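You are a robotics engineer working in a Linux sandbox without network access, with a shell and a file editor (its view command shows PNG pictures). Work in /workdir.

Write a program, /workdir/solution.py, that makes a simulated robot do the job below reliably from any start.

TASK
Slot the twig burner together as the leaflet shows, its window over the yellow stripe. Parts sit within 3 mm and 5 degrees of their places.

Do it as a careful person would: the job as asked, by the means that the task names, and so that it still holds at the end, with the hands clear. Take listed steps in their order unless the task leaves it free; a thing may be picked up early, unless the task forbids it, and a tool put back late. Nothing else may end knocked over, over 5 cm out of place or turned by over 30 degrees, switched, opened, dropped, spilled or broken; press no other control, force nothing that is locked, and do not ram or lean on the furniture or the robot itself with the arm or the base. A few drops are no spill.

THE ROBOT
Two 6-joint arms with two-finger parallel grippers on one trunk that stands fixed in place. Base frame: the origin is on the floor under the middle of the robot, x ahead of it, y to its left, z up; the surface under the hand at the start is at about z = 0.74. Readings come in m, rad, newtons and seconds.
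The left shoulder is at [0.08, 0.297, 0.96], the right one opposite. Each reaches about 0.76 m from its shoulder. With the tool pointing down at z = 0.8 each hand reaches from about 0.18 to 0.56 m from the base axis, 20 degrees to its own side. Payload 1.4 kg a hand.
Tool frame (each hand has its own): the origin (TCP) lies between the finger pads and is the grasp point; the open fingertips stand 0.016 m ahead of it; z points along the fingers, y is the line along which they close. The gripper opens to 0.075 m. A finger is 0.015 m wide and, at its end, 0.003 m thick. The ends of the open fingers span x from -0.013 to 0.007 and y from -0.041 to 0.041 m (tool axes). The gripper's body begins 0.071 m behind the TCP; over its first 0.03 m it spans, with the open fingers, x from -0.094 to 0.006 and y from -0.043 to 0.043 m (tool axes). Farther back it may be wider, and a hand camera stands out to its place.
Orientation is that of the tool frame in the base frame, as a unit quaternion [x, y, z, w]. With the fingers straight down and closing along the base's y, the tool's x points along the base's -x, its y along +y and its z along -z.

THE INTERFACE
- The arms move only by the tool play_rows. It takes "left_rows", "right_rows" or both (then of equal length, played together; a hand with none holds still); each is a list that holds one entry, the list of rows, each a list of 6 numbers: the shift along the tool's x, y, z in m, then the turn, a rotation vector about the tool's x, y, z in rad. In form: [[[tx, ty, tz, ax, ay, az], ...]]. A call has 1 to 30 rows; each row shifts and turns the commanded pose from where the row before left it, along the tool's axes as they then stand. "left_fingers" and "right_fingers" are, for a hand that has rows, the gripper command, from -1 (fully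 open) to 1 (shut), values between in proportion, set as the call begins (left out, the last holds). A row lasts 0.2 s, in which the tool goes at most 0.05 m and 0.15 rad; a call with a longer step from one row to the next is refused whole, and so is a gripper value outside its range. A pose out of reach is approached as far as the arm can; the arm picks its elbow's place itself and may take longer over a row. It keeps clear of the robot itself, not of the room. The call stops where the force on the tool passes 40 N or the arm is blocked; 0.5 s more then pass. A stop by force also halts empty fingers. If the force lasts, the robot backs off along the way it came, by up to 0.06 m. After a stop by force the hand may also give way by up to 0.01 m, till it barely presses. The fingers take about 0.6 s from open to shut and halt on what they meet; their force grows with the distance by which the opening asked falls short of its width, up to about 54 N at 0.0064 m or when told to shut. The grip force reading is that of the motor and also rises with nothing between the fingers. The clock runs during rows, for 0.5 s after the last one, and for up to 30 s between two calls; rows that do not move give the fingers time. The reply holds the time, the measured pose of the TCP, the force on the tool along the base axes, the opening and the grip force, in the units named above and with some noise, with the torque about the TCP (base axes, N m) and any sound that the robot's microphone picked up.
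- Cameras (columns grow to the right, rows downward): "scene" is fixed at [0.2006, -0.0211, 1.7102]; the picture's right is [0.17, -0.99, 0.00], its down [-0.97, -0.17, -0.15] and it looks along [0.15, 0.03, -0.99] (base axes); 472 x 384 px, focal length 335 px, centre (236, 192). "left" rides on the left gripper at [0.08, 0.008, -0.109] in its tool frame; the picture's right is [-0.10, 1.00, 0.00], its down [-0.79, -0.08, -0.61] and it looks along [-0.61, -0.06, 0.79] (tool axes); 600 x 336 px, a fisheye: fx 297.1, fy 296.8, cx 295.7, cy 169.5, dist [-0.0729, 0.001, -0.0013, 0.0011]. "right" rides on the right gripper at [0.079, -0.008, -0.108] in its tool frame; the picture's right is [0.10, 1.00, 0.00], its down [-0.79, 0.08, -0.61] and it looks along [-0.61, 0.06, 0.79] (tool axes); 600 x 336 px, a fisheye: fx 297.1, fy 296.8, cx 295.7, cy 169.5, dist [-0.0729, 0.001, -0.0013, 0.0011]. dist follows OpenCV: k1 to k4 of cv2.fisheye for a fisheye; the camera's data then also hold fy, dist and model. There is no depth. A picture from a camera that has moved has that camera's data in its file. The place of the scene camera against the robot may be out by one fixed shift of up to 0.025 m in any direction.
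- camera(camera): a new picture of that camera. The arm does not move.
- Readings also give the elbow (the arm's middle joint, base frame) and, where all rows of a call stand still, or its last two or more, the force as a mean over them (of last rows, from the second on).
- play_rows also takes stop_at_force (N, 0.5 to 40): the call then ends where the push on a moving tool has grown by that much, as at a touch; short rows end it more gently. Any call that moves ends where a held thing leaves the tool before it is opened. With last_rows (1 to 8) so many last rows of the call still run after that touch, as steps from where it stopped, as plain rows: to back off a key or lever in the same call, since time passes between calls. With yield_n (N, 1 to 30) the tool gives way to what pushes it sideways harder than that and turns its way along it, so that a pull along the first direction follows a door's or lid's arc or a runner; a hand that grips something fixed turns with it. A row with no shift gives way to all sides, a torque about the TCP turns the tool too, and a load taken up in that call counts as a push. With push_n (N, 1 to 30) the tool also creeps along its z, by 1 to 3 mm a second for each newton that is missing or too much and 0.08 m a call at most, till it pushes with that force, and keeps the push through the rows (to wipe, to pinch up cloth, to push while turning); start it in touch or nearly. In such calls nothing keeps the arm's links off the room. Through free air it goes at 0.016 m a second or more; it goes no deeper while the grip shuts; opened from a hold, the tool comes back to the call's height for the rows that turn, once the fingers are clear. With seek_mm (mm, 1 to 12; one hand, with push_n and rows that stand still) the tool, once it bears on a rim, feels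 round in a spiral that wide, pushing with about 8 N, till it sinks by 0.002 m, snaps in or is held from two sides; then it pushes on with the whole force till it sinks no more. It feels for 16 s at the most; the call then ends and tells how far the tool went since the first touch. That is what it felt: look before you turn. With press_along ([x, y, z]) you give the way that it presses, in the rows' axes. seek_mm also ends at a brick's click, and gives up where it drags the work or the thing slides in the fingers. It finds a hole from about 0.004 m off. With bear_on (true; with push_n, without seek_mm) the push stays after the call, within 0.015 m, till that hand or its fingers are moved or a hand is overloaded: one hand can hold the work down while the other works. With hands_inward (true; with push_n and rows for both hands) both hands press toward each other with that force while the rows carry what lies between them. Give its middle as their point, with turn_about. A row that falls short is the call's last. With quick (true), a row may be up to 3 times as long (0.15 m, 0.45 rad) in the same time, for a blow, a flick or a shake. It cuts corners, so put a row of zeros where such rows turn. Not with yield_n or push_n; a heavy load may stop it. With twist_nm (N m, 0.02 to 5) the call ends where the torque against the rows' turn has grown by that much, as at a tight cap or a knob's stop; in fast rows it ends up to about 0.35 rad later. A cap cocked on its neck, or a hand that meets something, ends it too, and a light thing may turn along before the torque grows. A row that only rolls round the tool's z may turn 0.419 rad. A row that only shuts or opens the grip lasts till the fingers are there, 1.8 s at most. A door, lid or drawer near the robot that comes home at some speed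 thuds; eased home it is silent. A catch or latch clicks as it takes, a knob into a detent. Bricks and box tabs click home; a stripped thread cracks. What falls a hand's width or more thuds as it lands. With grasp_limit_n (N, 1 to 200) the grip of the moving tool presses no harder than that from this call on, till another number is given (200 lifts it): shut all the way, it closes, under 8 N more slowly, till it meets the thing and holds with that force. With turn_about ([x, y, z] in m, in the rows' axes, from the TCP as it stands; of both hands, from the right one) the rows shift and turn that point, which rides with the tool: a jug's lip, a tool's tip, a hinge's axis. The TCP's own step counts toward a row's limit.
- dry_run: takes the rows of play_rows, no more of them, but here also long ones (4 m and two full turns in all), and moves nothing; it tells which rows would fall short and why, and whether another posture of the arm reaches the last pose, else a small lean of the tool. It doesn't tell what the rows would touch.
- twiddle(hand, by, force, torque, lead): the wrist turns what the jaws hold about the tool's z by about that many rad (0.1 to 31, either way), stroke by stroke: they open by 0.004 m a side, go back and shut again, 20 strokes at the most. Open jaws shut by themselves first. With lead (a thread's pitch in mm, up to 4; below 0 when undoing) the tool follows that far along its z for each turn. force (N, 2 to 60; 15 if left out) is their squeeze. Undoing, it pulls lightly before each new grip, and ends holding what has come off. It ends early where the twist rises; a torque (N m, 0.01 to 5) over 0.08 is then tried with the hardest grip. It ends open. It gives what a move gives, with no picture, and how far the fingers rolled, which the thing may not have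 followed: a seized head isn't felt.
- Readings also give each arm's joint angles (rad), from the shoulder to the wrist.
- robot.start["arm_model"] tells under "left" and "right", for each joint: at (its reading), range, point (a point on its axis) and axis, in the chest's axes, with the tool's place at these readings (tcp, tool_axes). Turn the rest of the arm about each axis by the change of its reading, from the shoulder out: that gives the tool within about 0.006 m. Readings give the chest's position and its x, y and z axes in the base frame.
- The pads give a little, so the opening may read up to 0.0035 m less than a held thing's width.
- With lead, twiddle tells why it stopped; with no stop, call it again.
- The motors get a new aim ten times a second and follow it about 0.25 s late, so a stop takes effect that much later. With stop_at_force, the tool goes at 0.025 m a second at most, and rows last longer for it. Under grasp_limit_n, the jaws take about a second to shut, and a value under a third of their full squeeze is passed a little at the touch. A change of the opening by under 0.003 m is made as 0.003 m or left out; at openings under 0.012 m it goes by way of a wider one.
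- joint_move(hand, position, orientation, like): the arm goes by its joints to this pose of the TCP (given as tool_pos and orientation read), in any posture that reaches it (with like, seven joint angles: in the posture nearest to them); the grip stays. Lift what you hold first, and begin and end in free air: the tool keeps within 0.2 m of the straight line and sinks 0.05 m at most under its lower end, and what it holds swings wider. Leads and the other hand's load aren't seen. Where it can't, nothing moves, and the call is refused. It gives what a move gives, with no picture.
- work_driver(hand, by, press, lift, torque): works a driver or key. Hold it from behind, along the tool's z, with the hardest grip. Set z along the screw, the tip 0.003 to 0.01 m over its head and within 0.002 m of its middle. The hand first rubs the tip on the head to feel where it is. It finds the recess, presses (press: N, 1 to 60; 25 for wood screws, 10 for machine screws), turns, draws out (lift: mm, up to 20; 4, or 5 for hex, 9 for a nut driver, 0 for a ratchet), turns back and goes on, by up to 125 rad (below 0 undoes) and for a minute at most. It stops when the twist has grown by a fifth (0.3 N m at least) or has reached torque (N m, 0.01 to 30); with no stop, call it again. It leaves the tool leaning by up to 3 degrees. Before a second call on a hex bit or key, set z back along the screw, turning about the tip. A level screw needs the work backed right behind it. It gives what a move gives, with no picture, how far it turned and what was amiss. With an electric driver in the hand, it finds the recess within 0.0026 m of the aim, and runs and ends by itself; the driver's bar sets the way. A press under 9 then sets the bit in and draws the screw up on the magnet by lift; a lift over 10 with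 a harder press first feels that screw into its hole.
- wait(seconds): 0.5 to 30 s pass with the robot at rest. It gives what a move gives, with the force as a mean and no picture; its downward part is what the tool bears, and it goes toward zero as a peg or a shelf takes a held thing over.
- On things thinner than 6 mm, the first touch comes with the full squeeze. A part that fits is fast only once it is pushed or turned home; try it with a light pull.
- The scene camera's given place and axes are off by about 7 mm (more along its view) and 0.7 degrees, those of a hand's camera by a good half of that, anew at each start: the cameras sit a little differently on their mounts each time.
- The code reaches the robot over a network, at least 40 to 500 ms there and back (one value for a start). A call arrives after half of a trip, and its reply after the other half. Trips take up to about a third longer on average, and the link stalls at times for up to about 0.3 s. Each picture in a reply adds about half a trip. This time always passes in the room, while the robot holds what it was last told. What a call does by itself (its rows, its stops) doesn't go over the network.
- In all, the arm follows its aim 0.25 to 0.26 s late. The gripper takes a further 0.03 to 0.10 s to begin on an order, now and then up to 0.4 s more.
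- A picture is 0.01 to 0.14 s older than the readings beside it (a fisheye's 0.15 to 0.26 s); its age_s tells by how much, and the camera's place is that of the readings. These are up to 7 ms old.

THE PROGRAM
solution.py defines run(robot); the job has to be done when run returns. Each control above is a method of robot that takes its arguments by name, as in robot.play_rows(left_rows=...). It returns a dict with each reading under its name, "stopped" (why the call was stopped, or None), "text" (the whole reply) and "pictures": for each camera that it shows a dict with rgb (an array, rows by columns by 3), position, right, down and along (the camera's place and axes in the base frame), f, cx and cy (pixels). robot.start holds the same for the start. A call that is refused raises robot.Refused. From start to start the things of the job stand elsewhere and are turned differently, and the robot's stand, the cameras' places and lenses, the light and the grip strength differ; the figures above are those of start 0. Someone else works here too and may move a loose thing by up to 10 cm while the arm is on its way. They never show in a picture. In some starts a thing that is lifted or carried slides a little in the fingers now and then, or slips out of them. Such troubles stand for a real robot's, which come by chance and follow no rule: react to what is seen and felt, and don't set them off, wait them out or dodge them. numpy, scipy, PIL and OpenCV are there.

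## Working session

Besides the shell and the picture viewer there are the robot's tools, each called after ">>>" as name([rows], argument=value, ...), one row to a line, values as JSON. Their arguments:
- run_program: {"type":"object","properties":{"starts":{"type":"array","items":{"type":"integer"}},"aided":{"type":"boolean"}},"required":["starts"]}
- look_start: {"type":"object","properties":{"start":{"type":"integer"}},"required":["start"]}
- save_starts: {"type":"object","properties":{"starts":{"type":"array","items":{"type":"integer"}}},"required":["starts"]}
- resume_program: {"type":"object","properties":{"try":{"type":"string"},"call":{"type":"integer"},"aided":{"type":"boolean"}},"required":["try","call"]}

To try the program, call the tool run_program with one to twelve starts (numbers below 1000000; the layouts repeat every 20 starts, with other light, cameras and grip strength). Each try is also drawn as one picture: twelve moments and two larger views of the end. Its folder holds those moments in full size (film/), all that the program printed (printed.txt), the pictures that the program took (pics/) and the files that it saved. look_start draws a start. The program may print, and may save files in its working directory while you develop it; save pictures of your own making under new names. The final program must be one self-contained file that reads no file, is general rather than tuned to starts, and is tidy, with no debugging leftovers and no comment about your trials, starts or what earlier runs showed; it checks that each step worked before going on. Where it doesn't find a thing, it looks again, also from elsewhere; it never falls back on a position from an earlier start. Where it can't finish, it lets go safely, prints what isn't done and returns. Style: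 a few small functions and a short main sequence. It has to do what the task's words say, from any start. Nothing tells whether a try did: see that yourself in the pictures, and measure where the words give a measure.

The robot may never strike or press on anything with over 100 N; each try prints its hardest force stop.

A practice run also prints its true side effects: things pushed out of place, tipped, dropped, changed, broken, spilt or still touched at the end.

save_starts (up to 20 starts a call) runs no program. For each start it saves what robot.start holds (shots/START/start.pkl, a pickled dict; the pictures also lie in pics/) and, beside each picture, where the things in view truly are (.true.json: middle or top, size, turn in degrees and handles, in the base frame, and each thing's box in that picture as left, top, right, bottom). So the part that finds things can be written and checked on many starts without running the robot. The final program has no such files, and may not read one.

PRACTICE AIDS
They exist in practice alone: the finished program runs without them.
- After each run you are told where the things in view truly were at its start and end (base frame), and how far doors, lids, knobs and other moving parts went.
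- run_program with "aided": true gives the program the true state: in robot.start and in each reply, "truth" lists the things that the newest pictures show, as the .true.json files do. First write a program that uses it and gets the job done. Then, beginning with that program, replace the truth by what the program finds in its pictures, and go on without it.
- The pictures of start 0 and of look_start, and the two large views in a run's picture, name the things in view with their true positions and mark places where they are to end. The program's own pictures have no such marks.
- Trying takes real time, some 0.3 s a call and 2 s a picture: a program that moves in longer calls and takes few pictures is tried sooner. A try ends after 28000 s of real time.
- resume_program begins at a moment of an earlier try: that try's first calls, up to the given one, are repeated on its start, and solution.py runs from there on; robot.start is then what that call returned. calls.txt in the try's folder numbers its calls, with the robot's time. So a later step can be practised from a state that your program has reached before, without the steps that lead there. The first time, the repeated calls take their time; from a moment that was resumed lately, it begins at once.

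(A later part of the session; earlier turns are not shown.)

```bash
cd /workdir && cat src/55_search.py src/70_job.py
```

```text
# ---------------------------------------------------------------- searching the table

CELL = 2.5 * MM
MAP = np.stack(np.meshgrid(np.arange(0.12, 0.82, CELL), np.arange(-0.52, 0.52, CELL), [TABLE], indexing='ij'), -1)[:, :, 0]


class Chart:
    """A picture laid out as maps of level planes over the table, leaving out what known shapes cover."""

    def __init__(self, picture, camera, covers):
        self.picture, self.back, self.levels = picture, inverse(camera), {}
        self.free = np.ones(picture.rgb.shape[:2], np.float32)
        for points in covers:
            points = carry(self.back, points)
            if np.any(points[:, 2] > 0.02):
                outline = cv2.convexHull(np.int32(picture.project(points[points[:, 2] > 0.02])))
                cv2.fillConvexPoly(self.free, outline, 0)

    def level(self, height):
        """The tones at this height, where they count, and the direction of their edges as a doubled angle."""
        if height not in self.levels:
            points = carry(self.back, MAP + height * Z)
            pixels = self.picture.project(points)
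            tones = self.picture.read(self.picture.tones, pixels)
            shown = self.picture.read(self.free, pixels) * self.picture.shows(pixels) * (points[..., 2] > 0)
            bright = cv2.GaussianBlur(tones[..., :1], (0, 0), 1.5)[..., None] + 6
            down, along = np.gradient(cv2.GaussianBlur(tones, (0, 0), 0.5), axis=(0, 1))
            slope = (down + 1j * along) / bright
            grain = (slope ** 2).sum(2) / ((np.abs(slope) ** 2).sum(2) + 0.06 ** 2) * shown
            self.levels[height] = tones, shown, cv2.GaussianBlur(np.dstack([grain.real, grain.imag]), (0, 0), 0.7)
        return self.levels[height]

    def find(self, body, shape, refuted=(), anywhere=True):
        """A rough match, in the camera's frame, of a body that stands anywhere or near its believed place."""
        points, reaches = upper_edges(shape)
        heights, half = np.round(points[:, 2] / 0.008) * 0.008, body.shape.half / MM
        tones, shown, _ = self.level(0.016)
        yellow = np.clip(tones[..., 1] / (tones[..., 0] + 3) * 2.5 - 0.3, 0, 1) * shown
        unlikely = sum(0.2 * (np.linalg.norm(MAP - spot, axis=2) < 0.05) for spot in refuted)
        best, yaws = (-1, None), np.arange(-180, 180, 5) if body.stripe else np.arange(-90, 90, 5)
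        for yaw in yaws if anywhere else step_of(body.pose)[5] / DEG + np.arange(-12, 13, 4):
            turn = np.exp(1j * yaw * DEG)
            warm = np.minimum(averaged(yellow, (-half[0], half[0], -half[1], half[1]), turn), 0.3)
            score = 0.3 * averaged(yellow, body.stripe, turn) - 0.25 if body.stripe else warm - 0.3 if body.wooden else -warm
            score = score - unlikely if anywhere else score / 2 - 20 * np.sum((MAP - body.pose[:3, 3]) ** 2, 2)
            normals = -(reaches * turn) ** 2 / np.abs(reaches) / np.abs(reaches).sum()
            for height in set(heights):
                here, grain = heights == height, self.level(height)[2]
                spots = points[here] @ (1, 1j, 0) * turn
                score += gathered(grain[..., 0], spots, normals[here].real) + gathered(grain[..., 1], spots, normals[here].imag)
            if score.max() > best[0]:
                best = score.max(), pose(MAP.reshape(-1, 3)[score.argmax()], yaw * DEG * Z)
        place = self.back @ best[1]
        sight = unit(inverse(place)[:3, 3])
        return Match(place, block_diag((np.eye(3) - np.outer(sight, sight)) / 0.006 ** 2, np.diag(Z) / (2.5 * DEG) ** 2), best[0], 0)


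def leaflet_edge(charts):
    """The middle of the leaflet's lower edge, where white begins, with y along that edge."""
    white, seen = 0, 0.01
    for tones, shown, _ in (chart.level(0) for chart in charts):
        pale = tones[..., 0] - np.abs(tones[..., 1])
        white += (np.clip(3 * pale / np.percentile(pale[shown > 0.5], 96) - 1.2, 0, 1) - 0.2) * shown
        seen += shown
    patches = {(0, 12, -210, 210): 1, (0, 80, -210, 210): 1, (-12, 0, -210, 210): -1, (-80, 0, -210, 210): -2}
    yaws = np.arange(-15, 15.1, 2.5) * DEG
    scores = np.array([sum(weight * averaged(white / seen, patch, turn) for patch, weight in patches.items())
                       for turn in np.exp(1j * yaws)]) * (MAP[..., 0] > 0.45)
    yaw, row, column = np.unravel_index(scores.argmax(), scores.shape)
    return pose(MAP[row, column], yaws[yaw] * Z)


def upper_edges(shape):
    """Points on the edges that a shape shows from above, and the edges' directions as x + iy."""
    seen = np.maximum(shape.normal[shape.face[shape.edge], 2], shape.normal[shape.beside[shape.edge], 2]) > 0.9
    seen &= ~shape.hides(2 * Z, shape.point)
    points = [(shape.point + share * shape.reach)[seen] for share in (-2 / 3, 0, 2 / 3)]
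    return np.vstack(points), np.tile(shape.reach[seen] @ (1, 1j, 0), 3)


def gathered(image, spots, weights):
    """For each cell of a map, the weighted sum of the map at these spots (x + iy) round it."""
    radius = int(np.abs(spots).max() / CELL) + 2
    cells, kernel = np.round(spots / CELL) + radius * (1 + 1j), np.zeros((2 * radius + 1,) * 2, np.float32)
    np.add.at(kernel, (cells.real.astype(int), cells.imag.astype(int)), weights)
    return cv2.filter2D(np.float32(image), -1, kernel, borderType=cv2.BORDER_CONSTANT)


def averaged(image, patch, turn):
    """For each cell of a map, its mean over a turned patch (x0, x1, y0, y1 in mm) round that cell."""
    spots = (np.linspace(*patch[:2], 40)[:, None] + 1j * np.linspace(*patch[2:], 80)).ravel() * MM
    return gathered(image, spots * turn, 1 / len(spots))


# ---------------------------------------------------------------- finding

def withdraw(bench):
    """Lifts the hands over whatever may stand about, and parks them."""
    for arm in bench.arms:
        if arm.tool[2, 3] < 0.93:
            arm.glide(raised(arm.tool, 0.93 - arm.tool[2, 3]))
    bench.wary = True
    for arm in bench.arms:
        park(bench, arm)


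def nearest_arm(bench, point):
    return min((arm for arm in bench.arms if not arm.held), key=lambda arm: np.linalg.norm(arm.chain.points[0] - point))


def lookouts(bench, overhead):
    """The fixed camera, and then those on the free hands at several places over the table."""
    yield from [bench.overhead] * 2 * overhead
    for spot, arm in product(((0.32, 0.1), (0.26, 0.2), (0.42, 0.2), (0.3, 0.28)), bench.arms):
        if not arm.held:
            x, y = spot + bench.rng.uniform(-0.03, 0.03, 2)
            park(bench, bench.other(arm))
            with suppress(Trouble):
                go(bench, arm, pointing((x, y * arm.sign, 0.97), 0, 0), 0.075)
            yield arm


def confirm(bench, arm, thing):
    """Tells whether a close look bears out that a thing is about where it is believed to be."""
    park(bench, bench.other(arm))
    watch(bench, arm, [thing], thing.pose[:3, 3])
    return bench.take_bearing(arm, thing)


def locate(bench, missing, overhead=True):
    """Searches the table for these things until each has been confirmed."""
    withdraw(bench)
    refuted = {thing: [] for thing in missing}
    for eye in lookouts(bench, overhead):
        former = {body: body.place for thing in refuted for body in [thing] + bench.riders(thing)}
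        for thing in bench.search(eye, refuted):
            bench.jog(thing, 12)
            refuted[thing].append(thing.pose[:3, 3])
            if confirm(bench, nearest_arm(bench, thing.pose[:3, 3]), thing):
                del refuted[thing]
            else:
                for body in [thing] + bench.riders(thing):
                    body.place = former[body]
        if not refuted:
            bench.wary = not bench.surveyed
            return
    raise Trouble(f'the {list(refuted)[0].name} is not to be found')


def find_leaflet(bench):
    """Finds the leaflet, to keep clear of it, from pictures taken before and after the arms have made way."""
    before = bench.chart(bench.snap(bench.overhead), bench.overhead, bench.bodies)
    withdraw(bench)
    after = bench.chart(bench.snap(bench.overhead), bench.overhead, bench.bodies)
    edge = leaflet_edge([before, after]) @ pose(turn=24 * DEG * Y)
    bench.leaflet.put(inverse(bench.overhead.pose) @ edge, doubt(3, 1), bench.overhead)


def survey(bench):
    """Finds everything, and learns from it how far each arm is from its readings."""
    things = bench.combs + [bench.parts[7], bench.parts[0]]
    for arm in bench.arms:
        bench.sight(bench.lenses[arm], arm, arm)
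    find_leaflet(bench)
    locate(bench, [bench.foot])
    arm = bench.other(nearest_arm(bench, bench.foot.pose[:3, 3]))
    if not any(confirm(bench, arm, bench.foot) for _ in range(4)):
        raise Trouble(f'the {arm.side} camera does not find the foot plate')
    locate(bench, things)
    for arm in bench.arms:
        park(bench, bench.other(arm))
        with suppress(Trouble):
            go(bench, arm, pointing((0.33, 0.17 * arm.sign, 0.98), 0, 0))
        bench.look(arm, arm, *things, *bench.parts)
    bench.wary, bench.surveyed = False, True


def base_of(part):
    return part.berth.base if part.berth else part


def in_place(bench, arm, part, shift):
    """Looks at a part that waits to be taken, allowing for a shift; tells whether it is still there (None: hidden)."""
    bench.jog(base_of(part), shift)
    seen = bench.look(arm, base_of(part), part)
    return seen[base_of(part)] is not False and seen[part]


def find_again(bench, arm, part):
    """Looks closely at a part that waits to be taken, and tells whether it is about where it is believed to be."""
    for shift, bodies in ((3, [part]), (14, [part, base_of(part)])):
        watch(bench, arm, bodies, carry(part.pose, part.height * Z))
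        if in_place(bench, arm, part, shift):
            return True
    return False


def landings(bench, part):
    """Where a part may have dropped to: for each of its seat, its comb and the table below, the body that gives
    the frame, the places in that frame and how far off they may be."""
    seat, below = part.seat, pose((*part.pose[:2, 3], TABLE + 0.008), step_of(part.pose)[5] * Z)
    if np.linalg.norm((below - facing(part, seat))[:2, 3]) < 0.06:
        yield seat.base, [raised(seat.place, share * seat.entry) for share in (0, 0.5, 1)], doubt((5, 3, 2), (4, 2, 2))
    if part.slot:
        taken = [other.berth for other in bench.parts]
        slots = [other.slot for other in bench.parts if other.slot and other.slot not in taken and other.slot.base is part.slot.base]
        yield part.slot.base, [slot.place @ pose(x * X) for slot in slots for x in (0, -0.025, 0.025)], doubt((10, 0.4, 1), (1, 1.5, 0.4))
        for tipping, count in ((0, 80), (70, 500)):
            falls = [pose((x * MM, y * MM, 0), yaw * DEG * Z) @ pose(turn=lean * DEG * X)
                     for x, y, yaw, lean in bench.rng.normal(0, (15, 25, 12, tipping), (count, 4)).clip(-90, 90)]
            yield bench.foot, list(inverse(bench.foot.pose) @ below @ np.array([np.eye(4)] + falls)), doubt((10, 10, 6), (6, 3, 6))


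def recognise(bench, arm, part, base, places, doubts):
    """Believes a part to be near whichever of these places a picture bears out best; tells whether a second one agrees."""
    part.put(places[0], doubts, base)
    watch(bench, arm, [part, base], carry(part.pose, part.shape.middle))
    picture, matches = bench.snap(arm), []
    bench.jog(base, 3)
    bench.sight(picture, arm, base)
    for place in places:
        part.put(place, doubts, base)
        matches.append(bench.match(picture, arm, part))
    best = np.argmax([match.quality * match.count / (match.count + 15) for match in matches])
    say('  guesses', np.sort([m.quality * 100 for m in matches])[::-1][:10], matches[best].count, matches[best].quality, step_of(arm.camera()[0] @ matches[best].place) / doubt(1, 1))
    part.put(places[best], doubts, base)
    if not bench.accept(matches[best], arm, part, new=True):
        return False
    watch(bench, arm, [part], carry(part.pose, part.shape.middle))
    picture = bench.snap(arm)
    bench.sight(picture, arm, bench.foot)
    part.loosen(doubt(1.5, 1))
    return bench.sight(picture, arm, part, new=True)


def seek(bench, part, overhead):
    """Finds a part that has left the fingers or is not where it stood."""
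    part.berth = None
    withdraw(bench)
    for base, places, doubts in 2 * list(landings(bench, part)):
        arm = nearest_arm(bench, carry(base.pose, places[0][:3, 3]))
        park(bench, bench.other(arm))
        if recognise(bench, arm, part, base, places, doubts):
            part.berth, bench.wary = part.seat if sits(part, part.seat) else None, False
            return
    if part.slot:
        raise Trouble(f'the {part.name} has fallen and is not to be found')
    locate(bench, [part], overhead)


# ---------------------------------------------------------------- taking

def choose_grip(bench, part):
    grip = best_grip(bench, part, part.seat)
    if grip is None:
        raise Trouble(f'no hand reaches both the {part.name} and its place')
    park(bench, bench.other(grip.arm))
    return grip


def close_in(bench, part, grip, opening):
    """Brings the open fingers round a part, looking again on the way; tells whether it stayed where it was."""
    def goal(height):
        return part.stance @ pose(height * Z) @ part.leaning(grip.lean) @ grip.hold

    go(bench, grip.arm, goal(part.hold + 0.025), opening)
    for height, shift in ((part.hold + 0.006, 1.5), (0, 0.7)):
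        if in_place(bench, grip.arm, part, shift) is False or not grip.arm.glide(goal(height)):
            return False
        grip.arm.settle(goal(height))
    if in_place(bench, grip.arm, part, 0.7) is False:
        return False
    grip.arm.settle(goal(0))
    return True


def take(bench, part):
    """One try at taking a part up; returns the grip if it worked."""
    if not find_again(bench, choose_grip(bench, part).arm, part):
        return None
    grip = choose_grip(bench, part)
    arm, opening = grip.arm, min(grip.span + 0.022, 0.075)
    with suppress(Trouble):
        if close_in(bench, part, grip, opening):
            arm.grip(0)
            note('gripped', arm, part)
            if abs(arm.opening - grip.span) < 0.002 + 0.03 * grip.span:
                return grip if lift(bench, part, grip) else None
            arm.grip(opening)
    part.failed.append(arm.posture(part.pose @ part.leaning(grip.lean) @ grip.hold))


def lift(bench, part, grip):
    """Raises a part that has just been gripped, and so centred between the pads, out of what it stands in.
    Tells whether it came free; if its comb comes along, both are set down again."""
    arm, start, clear, berth = grip.arm, grip.arm.tool, raised(grip.arm.tool, headroom(bench, part)), part.berth
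    part.home = part.slot or part.home or Berth(bench.foot, inverse(bench.foot.pose) @ part.pose, 6 * MM)
    off = step_of(inverse(arm.tool) @ part.stance @ part.leaning(grip.lean) @ grip.hold) * (1, 0, 1, 0, 1, 0)
    part.hand_to(arm, stepped(np.eye(4), off) @ inverse(grip.hold), doubt((1.5, 0.25, 1.5), (0.25 + abs(grip.lean) / 4, 1.5, 0.3)))
    part.berth = None
    arm.glide(clear, rest=2)
    arm.settle(clear, 4 * MM, 2)
    part.loosen(0.7 * SLIDE)
    if berth:
        bench.jog(berth.base, 2)
    seen = bench.look(arm, *[berth.base] if berth else [], part)
    note('lifted', arm, part)
    if berth and seen[berth.base] is False:
        say('  * comb lifted')
        arm.glide(start, pace=4 * MM)
        let_go(arm)
        part.berth = berth
    return bool(part.holder)


# ---------------------------------------------------------------- fitting

def fit(bench, part, berth, flip=np.eye(4)):
    """Sets a held part into a berth and lets go."""
    fitting, arm = Fitting(bench, part, berth, flip), part.holder
    for _ in range(5):
        if not fitting.eyes:
            go(bench, arm, fitting.goal(0, 20 * (fitting.cornered and part.slot is not None), 20))
            bench.check_hold(arm)
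            fitting.post_lookout()
            checkpoint(bench, 'fit ' + part.name)
        if not fitting.line_up():
            locate(bench, [berth.base])
            fitting.eyes = []
            continue
        if fitting.insert():
            return release(bench, fitting)
        fitting.back_out()
        bench.check_hold(arm)
        note('missed', arm, part)
    part.failed.append(arm.posture(fitting.goal(0, 0, -fitting.depth)))
    raise Trouble(f'the {part.name} does not go in')


def let_go(arm):
    """Takes the strain out of the arm, so that the hand does not spring away, opens it and lifts it."""
    arm.held.leave_hand()
    arm.sweep([raised(arm.read, 2 * MM)], 0.045, 0.14)
    arm.grip(min(arm.grasp + 0.013, 0.075))
    arm.glide(raised(arm.tool, 0.045))


def release(bench, fitting):
    part, arm = fitting.part, fitting.arm
    let_go(arm)
    part.loosen(doubt(0.6, (3 if part in bench.parts[1:5] else 0.7, 0.5, 0.5)))
    for eye in fitting.eyes:
        bench.look(eye, part)
    note('left', arm, part)
    if sits(part, fitting.berth) and fitting.berth in (part.seat, part.slot):
        part.berth = fitting.berth
    park(bench, bench.other(arm))


def liner_tops(bench, arm):
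    """How far from the middle of the burner the top of each liner is seen to be."""
    liners = bench.parts[1:3]
    for _ in range(3):
        watch(bench, arm, liners, carry(bench.foot.pose, 0.11 * Z))
        bench.jog(bench.foot, 0.5)
        for liner in liners:
            liner.put(liner.seat.place @ pose(turn=np.sign(liner.seat.place[1, 3]) * 3.5 * DEG * X), doubt(0.4, (4, 0.3, 0.4)), bench.foot)
        seen = bench.look(arm, *liners)
        if all(seen[liner] for liner in liners):
            break
    return [carry(inverse(bench.foot.pose) @ liner.pose, liner.height * Z)[1] for liner in liners]


def right_liners(bench):
    """Looks whether a liner has tipped inward, and pushes it back with the shut fingers."""
    arm = min(bench.arms, key=lambda arm: np.linalg.norm(arm.tool[:3, 3] - bench.foot.pose[:3, 3]))
    park(bench, bench.other(arm))
    for _ in range(4):
        tops = liner_tops(bench, arm)
        say('  liner tops', np.array(tops) / MM)
        top = min(tops, key=abs)
        if abs(top) > 0.029:
            return
        start, end = (bench.foot.pose @ pointing((0, y, 0.123), 0, 15) for y in (top - 0.019 * np.sign(top), 0.024 * np.sign(top)))
        go(bench, arm, raised(start, 0.035), 0)
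        arm.glide(start)
        arm.settle(start, 2 * MM)
        arm.glide(end, pace=1.5 * MM)
        arm.glide(end, pace=1.5 * MM)
        arm.glide(raised(arm.tool, 0.04))
    raise Trouble('a liner does not stand upright')


def inspect(bench):
    """Looks the burner over from two sides; a part that does not sit in its place is no longer counted as done."""
    enclosed = bench.parts[:3] if bench.parts[4].done else bench.parts[:1] if bench.parts[2].done else []
    placed, seen = [part for part in bench.parts if part.done and part not in enclosed], []
    bench.jog(bench.foot, 1)
    for part in placed:
        part.loosen(doubt(1.2, (2.5 if part in bench.parts[1:5] else 0.7, 0.7, 0.5)))
    for arm in bench.arms:
        if watch(bench, arm, [bench.foot] + placed[-4:], carry(bench.foot.pose, 0.1 * Z)):
            seen.append(bench.look(arm, *placed[::-1]))
        park(bench, arm)
    for part in placed:
        found = {look[part] for look in seen}
        note('inspected', arm, part)
        if False in found and True not in found or not sits(part, part.seat):
            part.berth = None


# ---------------------------------------------------------------- the job

def assemble(bench, part):
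    """Takes a part to its place; where it is not found, slips from the fingers or stays askew, looks for it again."""
    for turn in range(7):
        try:
            grip = take(bench, part)
            if grip:
                fit(bench, part, part.seat, grip.flip)
        except Slip:
            say('  * slip', part.name, step_of(part.pose)[:3] / MM)
            let_go(part.holder)
            checkpoint(bench, 'slip ' + part.name)
        if part.berth and not part.done and turn % 3 < 2:
            locate(bench, [part.berth.base], overhead=turn % 3 == 0)
        elif not part.done:
            seek(bench, part, overhead=turn % 2 == 0)
        if part.done:
            return
    raise Trouble(f'the {part.name} could not be taken to its place')


def set_aside(bench, arm):
    """Lowers the held part onto the freest spot of the table before the arm."""
    spots = np.array([[(x, y * arm.sign, TABLE + 0.03, 0)] for x in np.arange(0.28, 0.47, 0.03) for y in np.arange(-0.1, 0.21, 0.03)])
    spot = spots[box_gap(spots, [body.box for body in bench.bodies if not body.holder]).argmax(), 0, :3]
    go(bench, arm, pose(spot - arm.held.pose[:3, 3]) @ arm.tool)
    arm.glide(raised(arm.tool, -0.035), stop_at_force=10)


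def free_hands(bench):
    """Puts back what is held and parks the hands."""
    for arm in bench.arms:
        for put_down in (lambda: fit(bench, arm.held, arm.held.home), lambda: set_aside(bench, arm)):
            bench.wary = not bench.surveyed
            with suppress(Trouble, Slip, bench.robot.Refused):
                if arm.held:
                    put_down()
        if arm.held:
            let_go(arm)
    with suppress(Trouble, bench.robot.Refused):
        withdraw(bench)
    bench.wary = False


def build(bench):
    """Goes on with the first part that is not in its place, and ends with a look at the whole."""
    for _ in range(2 * len(bench.parts)):
        done = [part.done for part in bench.parts]
        if done != sorted(done, reverse=True) and any(done[max(done.index(False), 4) + 1:]):
            raise Trouble(f'the {bench.parts[done.index(False)].name} has left its place under other parts')
        part = bench.parts[done.index(False)]
        if part in (bench.parts[5], bench.parts[7]):
            right_liners(bench)
        checkpoint(bench, 'pick ' + part.name)
        assemble(bench, part)
        if bench.parts[-1].done:
            inspect(bench)
        if all(part.done for part in bench.parts):
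            return


def run(robot):
    bench = Bench(robot)
    for _ in range(4):
        try:
            inspect(bench) if bench.surveyed else survey(bench)
            build(bench)
            break
        except (Trouble, robot.Refused) as trouble:
            print(f'Setback: {trouble}.')
            say('  * setback', trouble)
        finally:
            free_hands(bench)
    for part in bench.parts:
        if not part.done:
            print(f'Not done: the {part.name} is not in its place.')
```

```bash
cd /workdir && cat src/00_head.py src/10_shape.py src/15_parts.py src/30_belief.py src/35_part.py
```

```text
from collections import namedtuple
from contextlib import suppress
from dataclasses import dataclass
from itertools import product

import cv2
import numpy as np
from scipy.linalg import block_diag
from scipy.ndimage import gaussian_filter1d
from scipy.sparse.csgraph import dijkstra
from scipy.spatial.transform import Rotation

MM, DEG = 1e-3, np.pi / 180
X, Y, Z = np.eye(3)
TABLE = 0.74
DOWN = np.diag([-1., 1, -1, 1])


class Trouble(Exception):
    """A step that could not be done."""


class Slip(Exception):
    """The held part has left the fingers."""


# ---------------------------------------------------------------- poses

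def pose(shift=(0, 0, 0), turn=(0, 0, 0)):
    """A 4 x 4 pose from a shift and a rotation vector or matrix."""
    turn = np.asarray(turn, float)
    result = np.eye(4)
    result[:3, :3] = turn if turn.ndim == 2 else cv2.Rodrigues(turn)[0]
    result[:3, 3] = shift
    return result


def inverse(a):
    return np.linalg.inv(a)


def carry(a, points):
    """Points that are given in the frame `a`, in the frame that `a` is given in."""
    return points @ a[:3, :3].T + a[:3, 3]


def raised(a, height):
    return pose(height * Z) @ a


def pointing(point, yaw, pitch):
    """A tool pose with the fingers down, pitched forward and then turned about the vertical (degrees)."""
    return pose(point, yaw * DEG * Z) @ pose(turn=-pitch * DEG * Y) @ DOWN


def step_of(a):
    """The shift and the rotation vector of a pose, as six numbers."""
    return np.r_[a[:3, 3], Rotation.from_matrix(a[:3, :3]).as_rotvec()]


def stepped(a, step):
    return a @ pose(step[:3], step[3:])


def adjoint(a):
    """Takes a small step in the frame `a` to the same motion in the frame that `a` is given in."""
    turn = a[:3, :3]
    return np.block([[turn, np.cross(a[:3, 3], turn.T).T], [np.zeros((3, 3)), turn]])


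def between(a, b, count):
    """So many even steps on the straight way from one pose to another."""
    step = step_of(inverse(a) @ b)
    return [stepped(a, step * (k + 1) / count) for k in range(count)]


def unit(v):
    return v / (np.linalg.norm(v, axis=-1, keepdims=True) + 1e-12)


# ---------------------------------------------------------------- shapes (mm)

def rectangle(u0, u1, v0, v1):
    return [(u0, v0), (u1, v0), (u1, v1), (u0, v1)]


def mirrored(half):
    """A symmetric outline from its right half, given from the bottom up."""
    return list(half) + [(-u, v) for u, v in half[::-1]]


def prism(outline, low, high, axes='xyz', holes=()):
    """The faces of an outline with holes that is drawn out along the last of the axes."""
    basis = np.array([np.eye(3)['xyz'.index(a)] for a in axes])
    loops = [np.array(outline, float)] + [np.array(hole[::-1], float) for hole in holes]
    below, above = ([np.c_[loop, np.full(len(loop), w)] @ basis for loop in loops] for w in (low, high))
    faces = [above, [loop[::-1] for loop in below]]
    for a, b in zip(below, above):
        faces += [[np.array([a[i - 1], a[i], b[i], b[i - 1]])] for i in range(len(a))]
    return faces if np.linalg.det(basis) > 0 else [[loop[::-1] for loop in face] for face in faces]


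def block(x0, x1, y0, y1, z0, z1):
    return prism(rectangle(x0, x1, y0, y1), z0, z1)


class Shape:
    """Flat faces, which hide what lies behind them, and short pieces of their edges, which are looked for."""

    def __init__(self, faces, plain=(), piece=7):
        self.faces = faces
        loops = [(i, loop * MM) for i, face in enumerate(faces + list(plain)) for loop in face]
        self.a = np.vstack([loop for _, loop in loops])
        self.b = np.vstack([np.roll(loop, -1, 0) for _, loop in loops])
        self.face = np.concatenate([np.full(len(loop), i) for i, loop in loops])
        self.first = np.flatnonzero(np.diff(self.face, prepend=-1))
        self.normal = unit(np.add.reduceat(np.cross(self.a, self.b), self.first))
        self.middle, self.half = (self.a.max(0) + self.a.min(0)) / 2, np.ptp(self.a, axis=0) / 2
        self.radius = np.linalg.norm(self.a - self.middle, axis=1).max()
        gap = np.abs(self.a[:, None] - self.b).sum(2) + np.abs(self.b[:, None] - self.a).sum(2)
        self.beside = np.where(gap.min(1) < 1e-7, self.face[gap.argmin(1)], -1)
        length = np.linalg.norm(self.b - self.a, axis=1) / MM
        flat = (np.sum(self.normal[self.face] * self.normal[self.beside], 1) > 0.97) & (self.beside >= 0)
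        wanted = (self.face < len(faces)) & (self.face > self.beside) & (length > 1.5) & ~flat
        count = np.where(wanted, np.ceil(length / piece), 0).astype(int)
        self.edge = np.repeat(np.arange(len(count)), count)
        self.share = np.concatenate([(np.arange(n) + 0.5) / max(n, 1) for n in count])
        along = (self.b - self.a)[self.edge]
        self.point = self.a[self.edge] + along * self.share[:, None]
        self.reach = along / count[self.edge, None] / 2

    def hides(self, eye, points):
        """Which of the points lie behind this shape, seen from the eye (all in its own frame)."""
        hidden = np.zeros(len(points), bool)
        rays = points - eye
        near = np.linalg.norm(np.cross(unit(rays), self.middle - eye), axis=1) < self.radius
        height = np.sum((eye - self.a[self.first]) * self.normal, 1)
        front = height > 0
        if not near.any() or not front.any():
            return hidden
        rays, use = rays[near], front[self.face]
        depth = -height[front] / np.minimum(rays @ self.normal[front].T, -1e-12)
        ahead = depth < 1 - 0.4 * MM / np.linalg.norm(rays, axis=1, keepdims=True)
        a, b = self.a[use] - eye, self.b[use] - eye
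        across = np.cross(rays, (0.31, 0.52, 0.79))
        above_a, above_b = across @ a.T > 0, across @ b.T > 0
        crossing = (above_a != above_b) & ((rays @ np.cross(a, b).T > 0) == above_a)
        starts = np.flatnonzero(np.diff(self.face[use], prepend=-1))
        hidden[near] = (np.logical_xor.reduceat(crossing, starts, axis=1) & ahead).any(1)
        return hidden


STRIPE = (-70.85, -60.85, -30, 30)
GRATE_PITCH = 12.7


def sheet(half, holes=()):
    return Shape(prism(mirrored(half), -1.5, 1.5, 'xzy', holes), piece=6)


def foot_shape():
    holes = [rectangle(-41.6, 41.6, *y) for y in ((-43.2, -29.2), (-26.5, 26.5), (29.2, 43.2))]
    holes += [rectangle(-25.7, 25.7, y - 2, y + 2) for y in (-48.05, 48.05)]
    stripe = [np.c_[rectangle(*STRIPE), np.full(4, 12.05)]]
    return Shape(prism(rectangle(-75, 75, -75, 75), 0, 12, holes=holes) + [stripe], block(-44, 44, -52, 52, 0, 4))


def grate_shape():
    gaps = [rectangle(x - 3.5, x + 3.5, -22.3, 22.3) for x in (np.arange(6) - 2.5) * GRATE_PITCH]
    top = prism(rectangle(-41, 41, -26, 26), 18, 24, holes=gaps)
    rails = prism(mirrored([(22.3, 18), (22.3, 0), (26, 0), (26, 24)]), -41, 41, 'yzx')
    return Shape(top[:2] + top[6:] + [face for face in rails if face[0][:, 2].min() < 18], piece=6)


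def flue_shape():
    holes = [rectangle(-31, 31, -24.7, 24.7)] + [rectangle(-19, 19, y - 2.5, y + 2.5) for y in (-48, 48)]
    faces = prism(rectangle(-58, 58, -58, 58), 0, 3, holes=holes)
    for half, (low, high), axes in ((33.9, (24.7, 27.7), 'xzy'), (24.7, (31, 33.9), 'yzx')):
        wall = mirrored([(half, 3), (half, 20), (4, 20), (2, 16), (2, 12)])
        faces += prism(wall, low, high, axes) + prism(wall, -high, -low, axes)
    return Shape(faces, piece=6)


def comb_shape(length, width, height, slots, gap):
    outline = [(-width / 2, 0), (width / 2, 0), (width / 2, height)]
    for y in sorted(slots, reverse=True):
        outline += [(y + gap / 2, height), (y + gap / 2, 6), (y - gap / 2, 6), (y - gap / 2, height)]
    return Shape(prism(outline + [(-width / 2, height)], -length / 2, length / 2, 'yzx'))


def hand_shape(opening):
    """The two fingers, whose edges are looked for, and the rest of the hand, which only hides things."""
    def ring(side, z, near, far):
        inner = opening / 2 + 0.2 - 0.052 * z
        return np.array([(7.35, inner, z), (7.35, opening / 2 + near, z), (0.922 * z - 17.2, opening / 2 + far, z),
                         (0.922 * z - 17.2, inner, z)]) * (1, side, 1)

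    fingers, rest = [], block(-94, 8, -50, 50, -101, -66) + block(-78, -10, -34, 34, -270, -101)
    for side in (1, -1):
        rings = [ring(side, 13.9, 2.95, 2), ring(side, -12.6, 7.5, 3.5), ring(side, -50, 22.8, 8)]
        loops = [rings[0]] + [np.array([a[i], a[i - 1], b[i - 1], b[i]]) for a, b in zip(rings, rings[1:]) for i in range(4)]
        fingers += [[loop[::side]] for loop in loops]
        rest += block(-90, 8, *sorted((side * (opening / 2 + 2), side * (opening / 2 + 24))), -66, -50)
    return Shape(fingers, rest + block(-20, 12, -65, 65, -80, -64) + block(68, 94, -20, 20, -135, -114), piece=4)


SIDE_PLATE = [(23, 0), (25, 3.5), (25, 7), (62, 7), (62, 117), (52, 117), (49.9, 111.5), (49.9, 62), (46.1, 62),
              (46.1, 111.5), (44, 117), (18, 117), (18, 120.4), (16.5, 124)]
END_PLATE = [(44.1, 0), (46.1, 5.5), (46.1, 55.3), (49.9, 55.3), (49.9, 5.5), (51.9, 0), (62, 0), (62, 110)]
WINDOW = mirrored([(22, 18), (22, 51), (11, 62)])
LOWER_BAR = [(28, 0), (30, 5), (50, 5), (56, 17), (56, 33), (3.9, 33), (2, 28), (2, 17)]
UPPER_BAR = [(2, 17), (2, 5), (3.9, 0), (22, 0), (24, 5), (50, 5), (56, 17), (56, 33)]




# ---------------------------------------------------------------- what is known, and how well

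def doubt(shift, turn):
    """Six standard deviations from one or three in mm and one or three in degrees."""
    return np.r_[np.broadcast_to(shift, 3) * MM, np.broadcast_to(turn, 3) * DEG]


class Belief:
    """A Kalman filter over the errors of the arms and of the bodies' poses."""

    def __init__(self):
        self.cover = np.zeros((0, 0))
        self.members = []

    def enrol(self, member, doubts):
        first = len(self.cover)
        self.cover = block_diag(self.cover, np.diag(np.square(doubts)))
        self.members.append(member)
        return np.arange(first, len(self.cover))

    def slopes(self, cells=(), values=None):
        """How six numbers change with each of the errors."""
        result = np.zeros((6, len(self.cover)))
        result[:, list(cells)] = np.eye(6, len(cells)) if values is None else values
        return result

    def spread(self, slopes):
        return slopes @ self.cover @ slopes.T

    def rewrite(self, cells, slopes, fresh):
        """Makes the errors in these cells a linear function of all errors, plus a fresh covariance."""
        self.cover[cells] = slopes @ self.cover
        self.cover[:, cells] = self.cover @ slopes.T
        self.cover[np.ix_(cells, cells)] += fresh

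    def learn(self, expect, seen, firm):
        """Takes in a pose seen with the information `firm`; `expect` gives the believed pose and its slopes."""
        total = np.zeros(len(self.cover))
        for _ in range(3):
            place, slopes = expect()
            gain = self.cover @ slopes.T @ np.linalg.solve(np.eye(6) + firm @ self.spread(slopes), firm)
            change = gain @ (slopes @ total - step_of(inverse(seen) @ place)) - total
            total += change
            for member in self.members:
                member.correct(change[member.cells])
        self.cover -= gain @ slopes @ self.cover
        self.cover = (self.cover + self.cover.T) / 2


class Body:
    """A rigid thing on the table or in a hand. Its frame lies under its middle, x along its length."""
    loose = True

    def __init__(self, belief, name, shape, wooden=False, stripe=None):
        self.belief, self.name, self.shape, self.wooden, self.stripe = belief, name, shape, wooden, stripe
        self.holder, self.place = None, None
        self.cells = belief.enrol(self, np.zeros(6))

    def correct(self, step):
        if self.place is not None:
            self.place = stepped(self.place, step)

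    @property
    def pose(self):
        return self.holder.tool @ self.place if self.holder else self.place

    @property
    def box(self):
        return self.pose @ pose(self.shape.middle), self.shape.half

    def slopes(self):
        own = self.belief.slopes(self.cells, adjoint(self.pose))
        return own + self.holder.slopes() if self.holder else own

    def put(self, place, doubts, on=None):
        """Believes it to be at this place in the base frame, or in the frame of the body that it stands on."""
        self.holder, self.place = None, place if on is None else on.pose @ place
        slopes = self.belief.slopes() if on is None else adjoint(inverse(self.place)) @ on.slopes()
        self.belief.rewrite(self.cells, slopes, np.diag(doubts ** 2))

    def slack(self, doubts):
        """The covariance of shifts and turns along its own axes or, if it is held, along those of the tool."""
        lever = adjoint(inverse(self.place) if self.holder else np.eye(4)) * doubts
        return lever @ lever.T

    def loosen(self, doubts):
        self.belief.cover[np.ix_(self.cells, self.cells)] += self.slack(doubts)

    def hand_to(self, arm, place, doubts):
        """From now on it moves with this arm, at this place in the tool's frame."""
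        self.holder, self.place, arm.held, arm.grasp = arm, place, self, arm.opening
        self.belief.rewrite(self.cells, self.belief.slopes(), self.slack(doubts))

    def leave_hand(self):
        now, slopes = self.pose, self.slopes()
        self.holder.held, self.holder, self.place = None, None, now
        self.belief.rewrite(self.cells, adjoint(inverse(now)) @ slopes, 0)


@dataclass(eq=False)
class Berth:
    """A place in the frame of a body, and how far it lies below its rim."""
    base: Body
    place: np.ndarray
    entry: float


class Part(Body):
    """A part of the burner. It waits in its `slot`, if it has one, and belongs on its `seat`; `berth` is the one
    of the two where it now stands, `home` is where it can be put back, and `failed` lists postures that did not work."""

    def __init__(self, belief, name, shape, seat, hold, spans, weight, corner=(0, 0), shifts=(0,), leans=(0,)):
        """In mm: `hold` is how far the fingertips reach below its top, `spans` its width between them at each
        yaw of the hand and `corner` the point that goes in first."""
        super().__init__(belief, name, shape)
        self.seat, self.hold, self.spans, self.weight = seat, hold * MM, spans, weight
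        self.corner, self.shifts, self.leans = np.r_[corner, 0] * MM, shifts, leans
        self.height, self.slot, self.home, self.berth, self.failed = 2 * shape.half[2], None, None, None, []

    @property
    def done(self):
        return self.berth is self.seat

    @property
    def loose(self):
        return not (self.slot or self.berth)

    @property
    def stance(self):
        """Its pose without the small lean that a slot allows, which the closing fingers take out."""
        lean = np.arcsin(self.pose[2, 1])
        return self.pose @ pose(turn=-lean * X) if abs(lean) < 5 * DEG else self.pose

    def grip(self, yaw, pitch, shift):
        """The tool's pose in the part's frame."""
        tips = (max(7.3 * np.sin(pitch * DEG), -14 * np.sin(pitch * DEG)) + 14 * np.cos(pitch * DEG)) * MM
        level = self.height - self.hold + tips
        return pose(turn=yaw * DEG * Z) @ pointing(((shift - 4 * np.sin(pitch * DEG)) * MM, 0, level), 0, pitch)

    def leaning(self, lean):
        """A turn about the part's length, between the fingers."""
        pivot = (self.height - self.hold / 2) * Z
        return pose(pivot, lean * DEG * X) @ pose(-pivot)

    def balls(self):
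        """Balls that fill the part, in the frame that its place is given in."""
        radius = np.clip(self.shape.half.min() * 1.3, 10 * MM, 14 * MM)
        inner = np.maximum(self.shape.half - radius * 0.6, 0)
        spots = np.stack(np.meshgrid(*[np.linspace(-h, h, int(h / 0.013) + 1 + (h > 0)) for h in inner]), -1).reshape(-1, 3)
        return np.c_[carry(self.place, spots + self.shape.middle), np.full(len(spots), radius)]


def make_parts(belief, foot):
    """The parts in the leaflet's order."""
    def make(name, shape, seat, *args, **more):
        x, y, z, yaw, entry = seat
        return Part(belief, name, shape, Berth(foot, pose(np.array([x, y, z]) * MM, yaw * DEG * Z), entry * MM), *args, **more)

    liner, side = Shape(block(-41, 41, -6.5, 6.5, 0, 114)), sheet(SIDE_PLATE)
    return [make('fire grate', grate_shape(), (0, 0, 4, 0, 8), 13, [52], 2, (41, 26), (0, 15, -15), (0, 11, -11)),
            make('left liner', liner, (0, 36.2, 4, 0, 8), 24, [13], 2, (41, 6.5)),
            make('right liner', liner, (0, -36.2, 4, 0, 8), 24, [13], 2, (41, 6.5)),
            make('right side plate', side, (0, -48, 5, 0, 7), 10, [3], 3.2, (23, 1.5)),
            make('left side plate', side, (0, 48, 5, 0, 7), 10, [3], 3.2, (23, 1.5)),
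            make('plain plate', sheet(END_PLATE), (48, 0, 12, 90, 110), 16, [3], 3, shifts=(0, -12, 12)),
            make('window plate', sheet(END_PLATE, [WINDOW]), (-48, 0, 12, 90, 110), 16, [3], 3, shifts=(0, -12, 12)),
            make('flue top', flue_shape(), (0, 0, 122.5, 0, 7), 12, [55.4, 67.8], 3),
            make('lower pot bar', sheet(LOWER_BAR), (0, 0, 128, 0, 14), 14, [3], 0.7, shifts=(0, 20, 35, -20, -35)),
            make('upper pot bar', sheet(UPPER_BAR), (0, 0, 128, 90, 33), 14, [3], 0.7, shifts=(20, 35, -30, -40))]


def make_combs(belief, parts):
    """The combs, each with the y of the slot in which a part stands."""
    combs = []
    for name, size, gap, slots in (('liner comb', (90, 100, 24), 14.5, {1: 26, 2: -26}),
                                   ('plate comb', (130, 135, 32), 4.5, {3: 54, 4: 18, 5: -18, 6: -54}),
                                   ('bar comb', (70, 75, 18), 4.5, {8: 20, 9: -20})):
        combs.append(Body(belief, name, comb_shape(*size, slots.values(), gap), wooden=True))
        for index, y in slots.items():
            parts[index].berth = parts[index].slot = Berth(combs[-1], pose((0, y * MM, 6 * MM)), (size[2] - 6) * MM)
    return combs
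```

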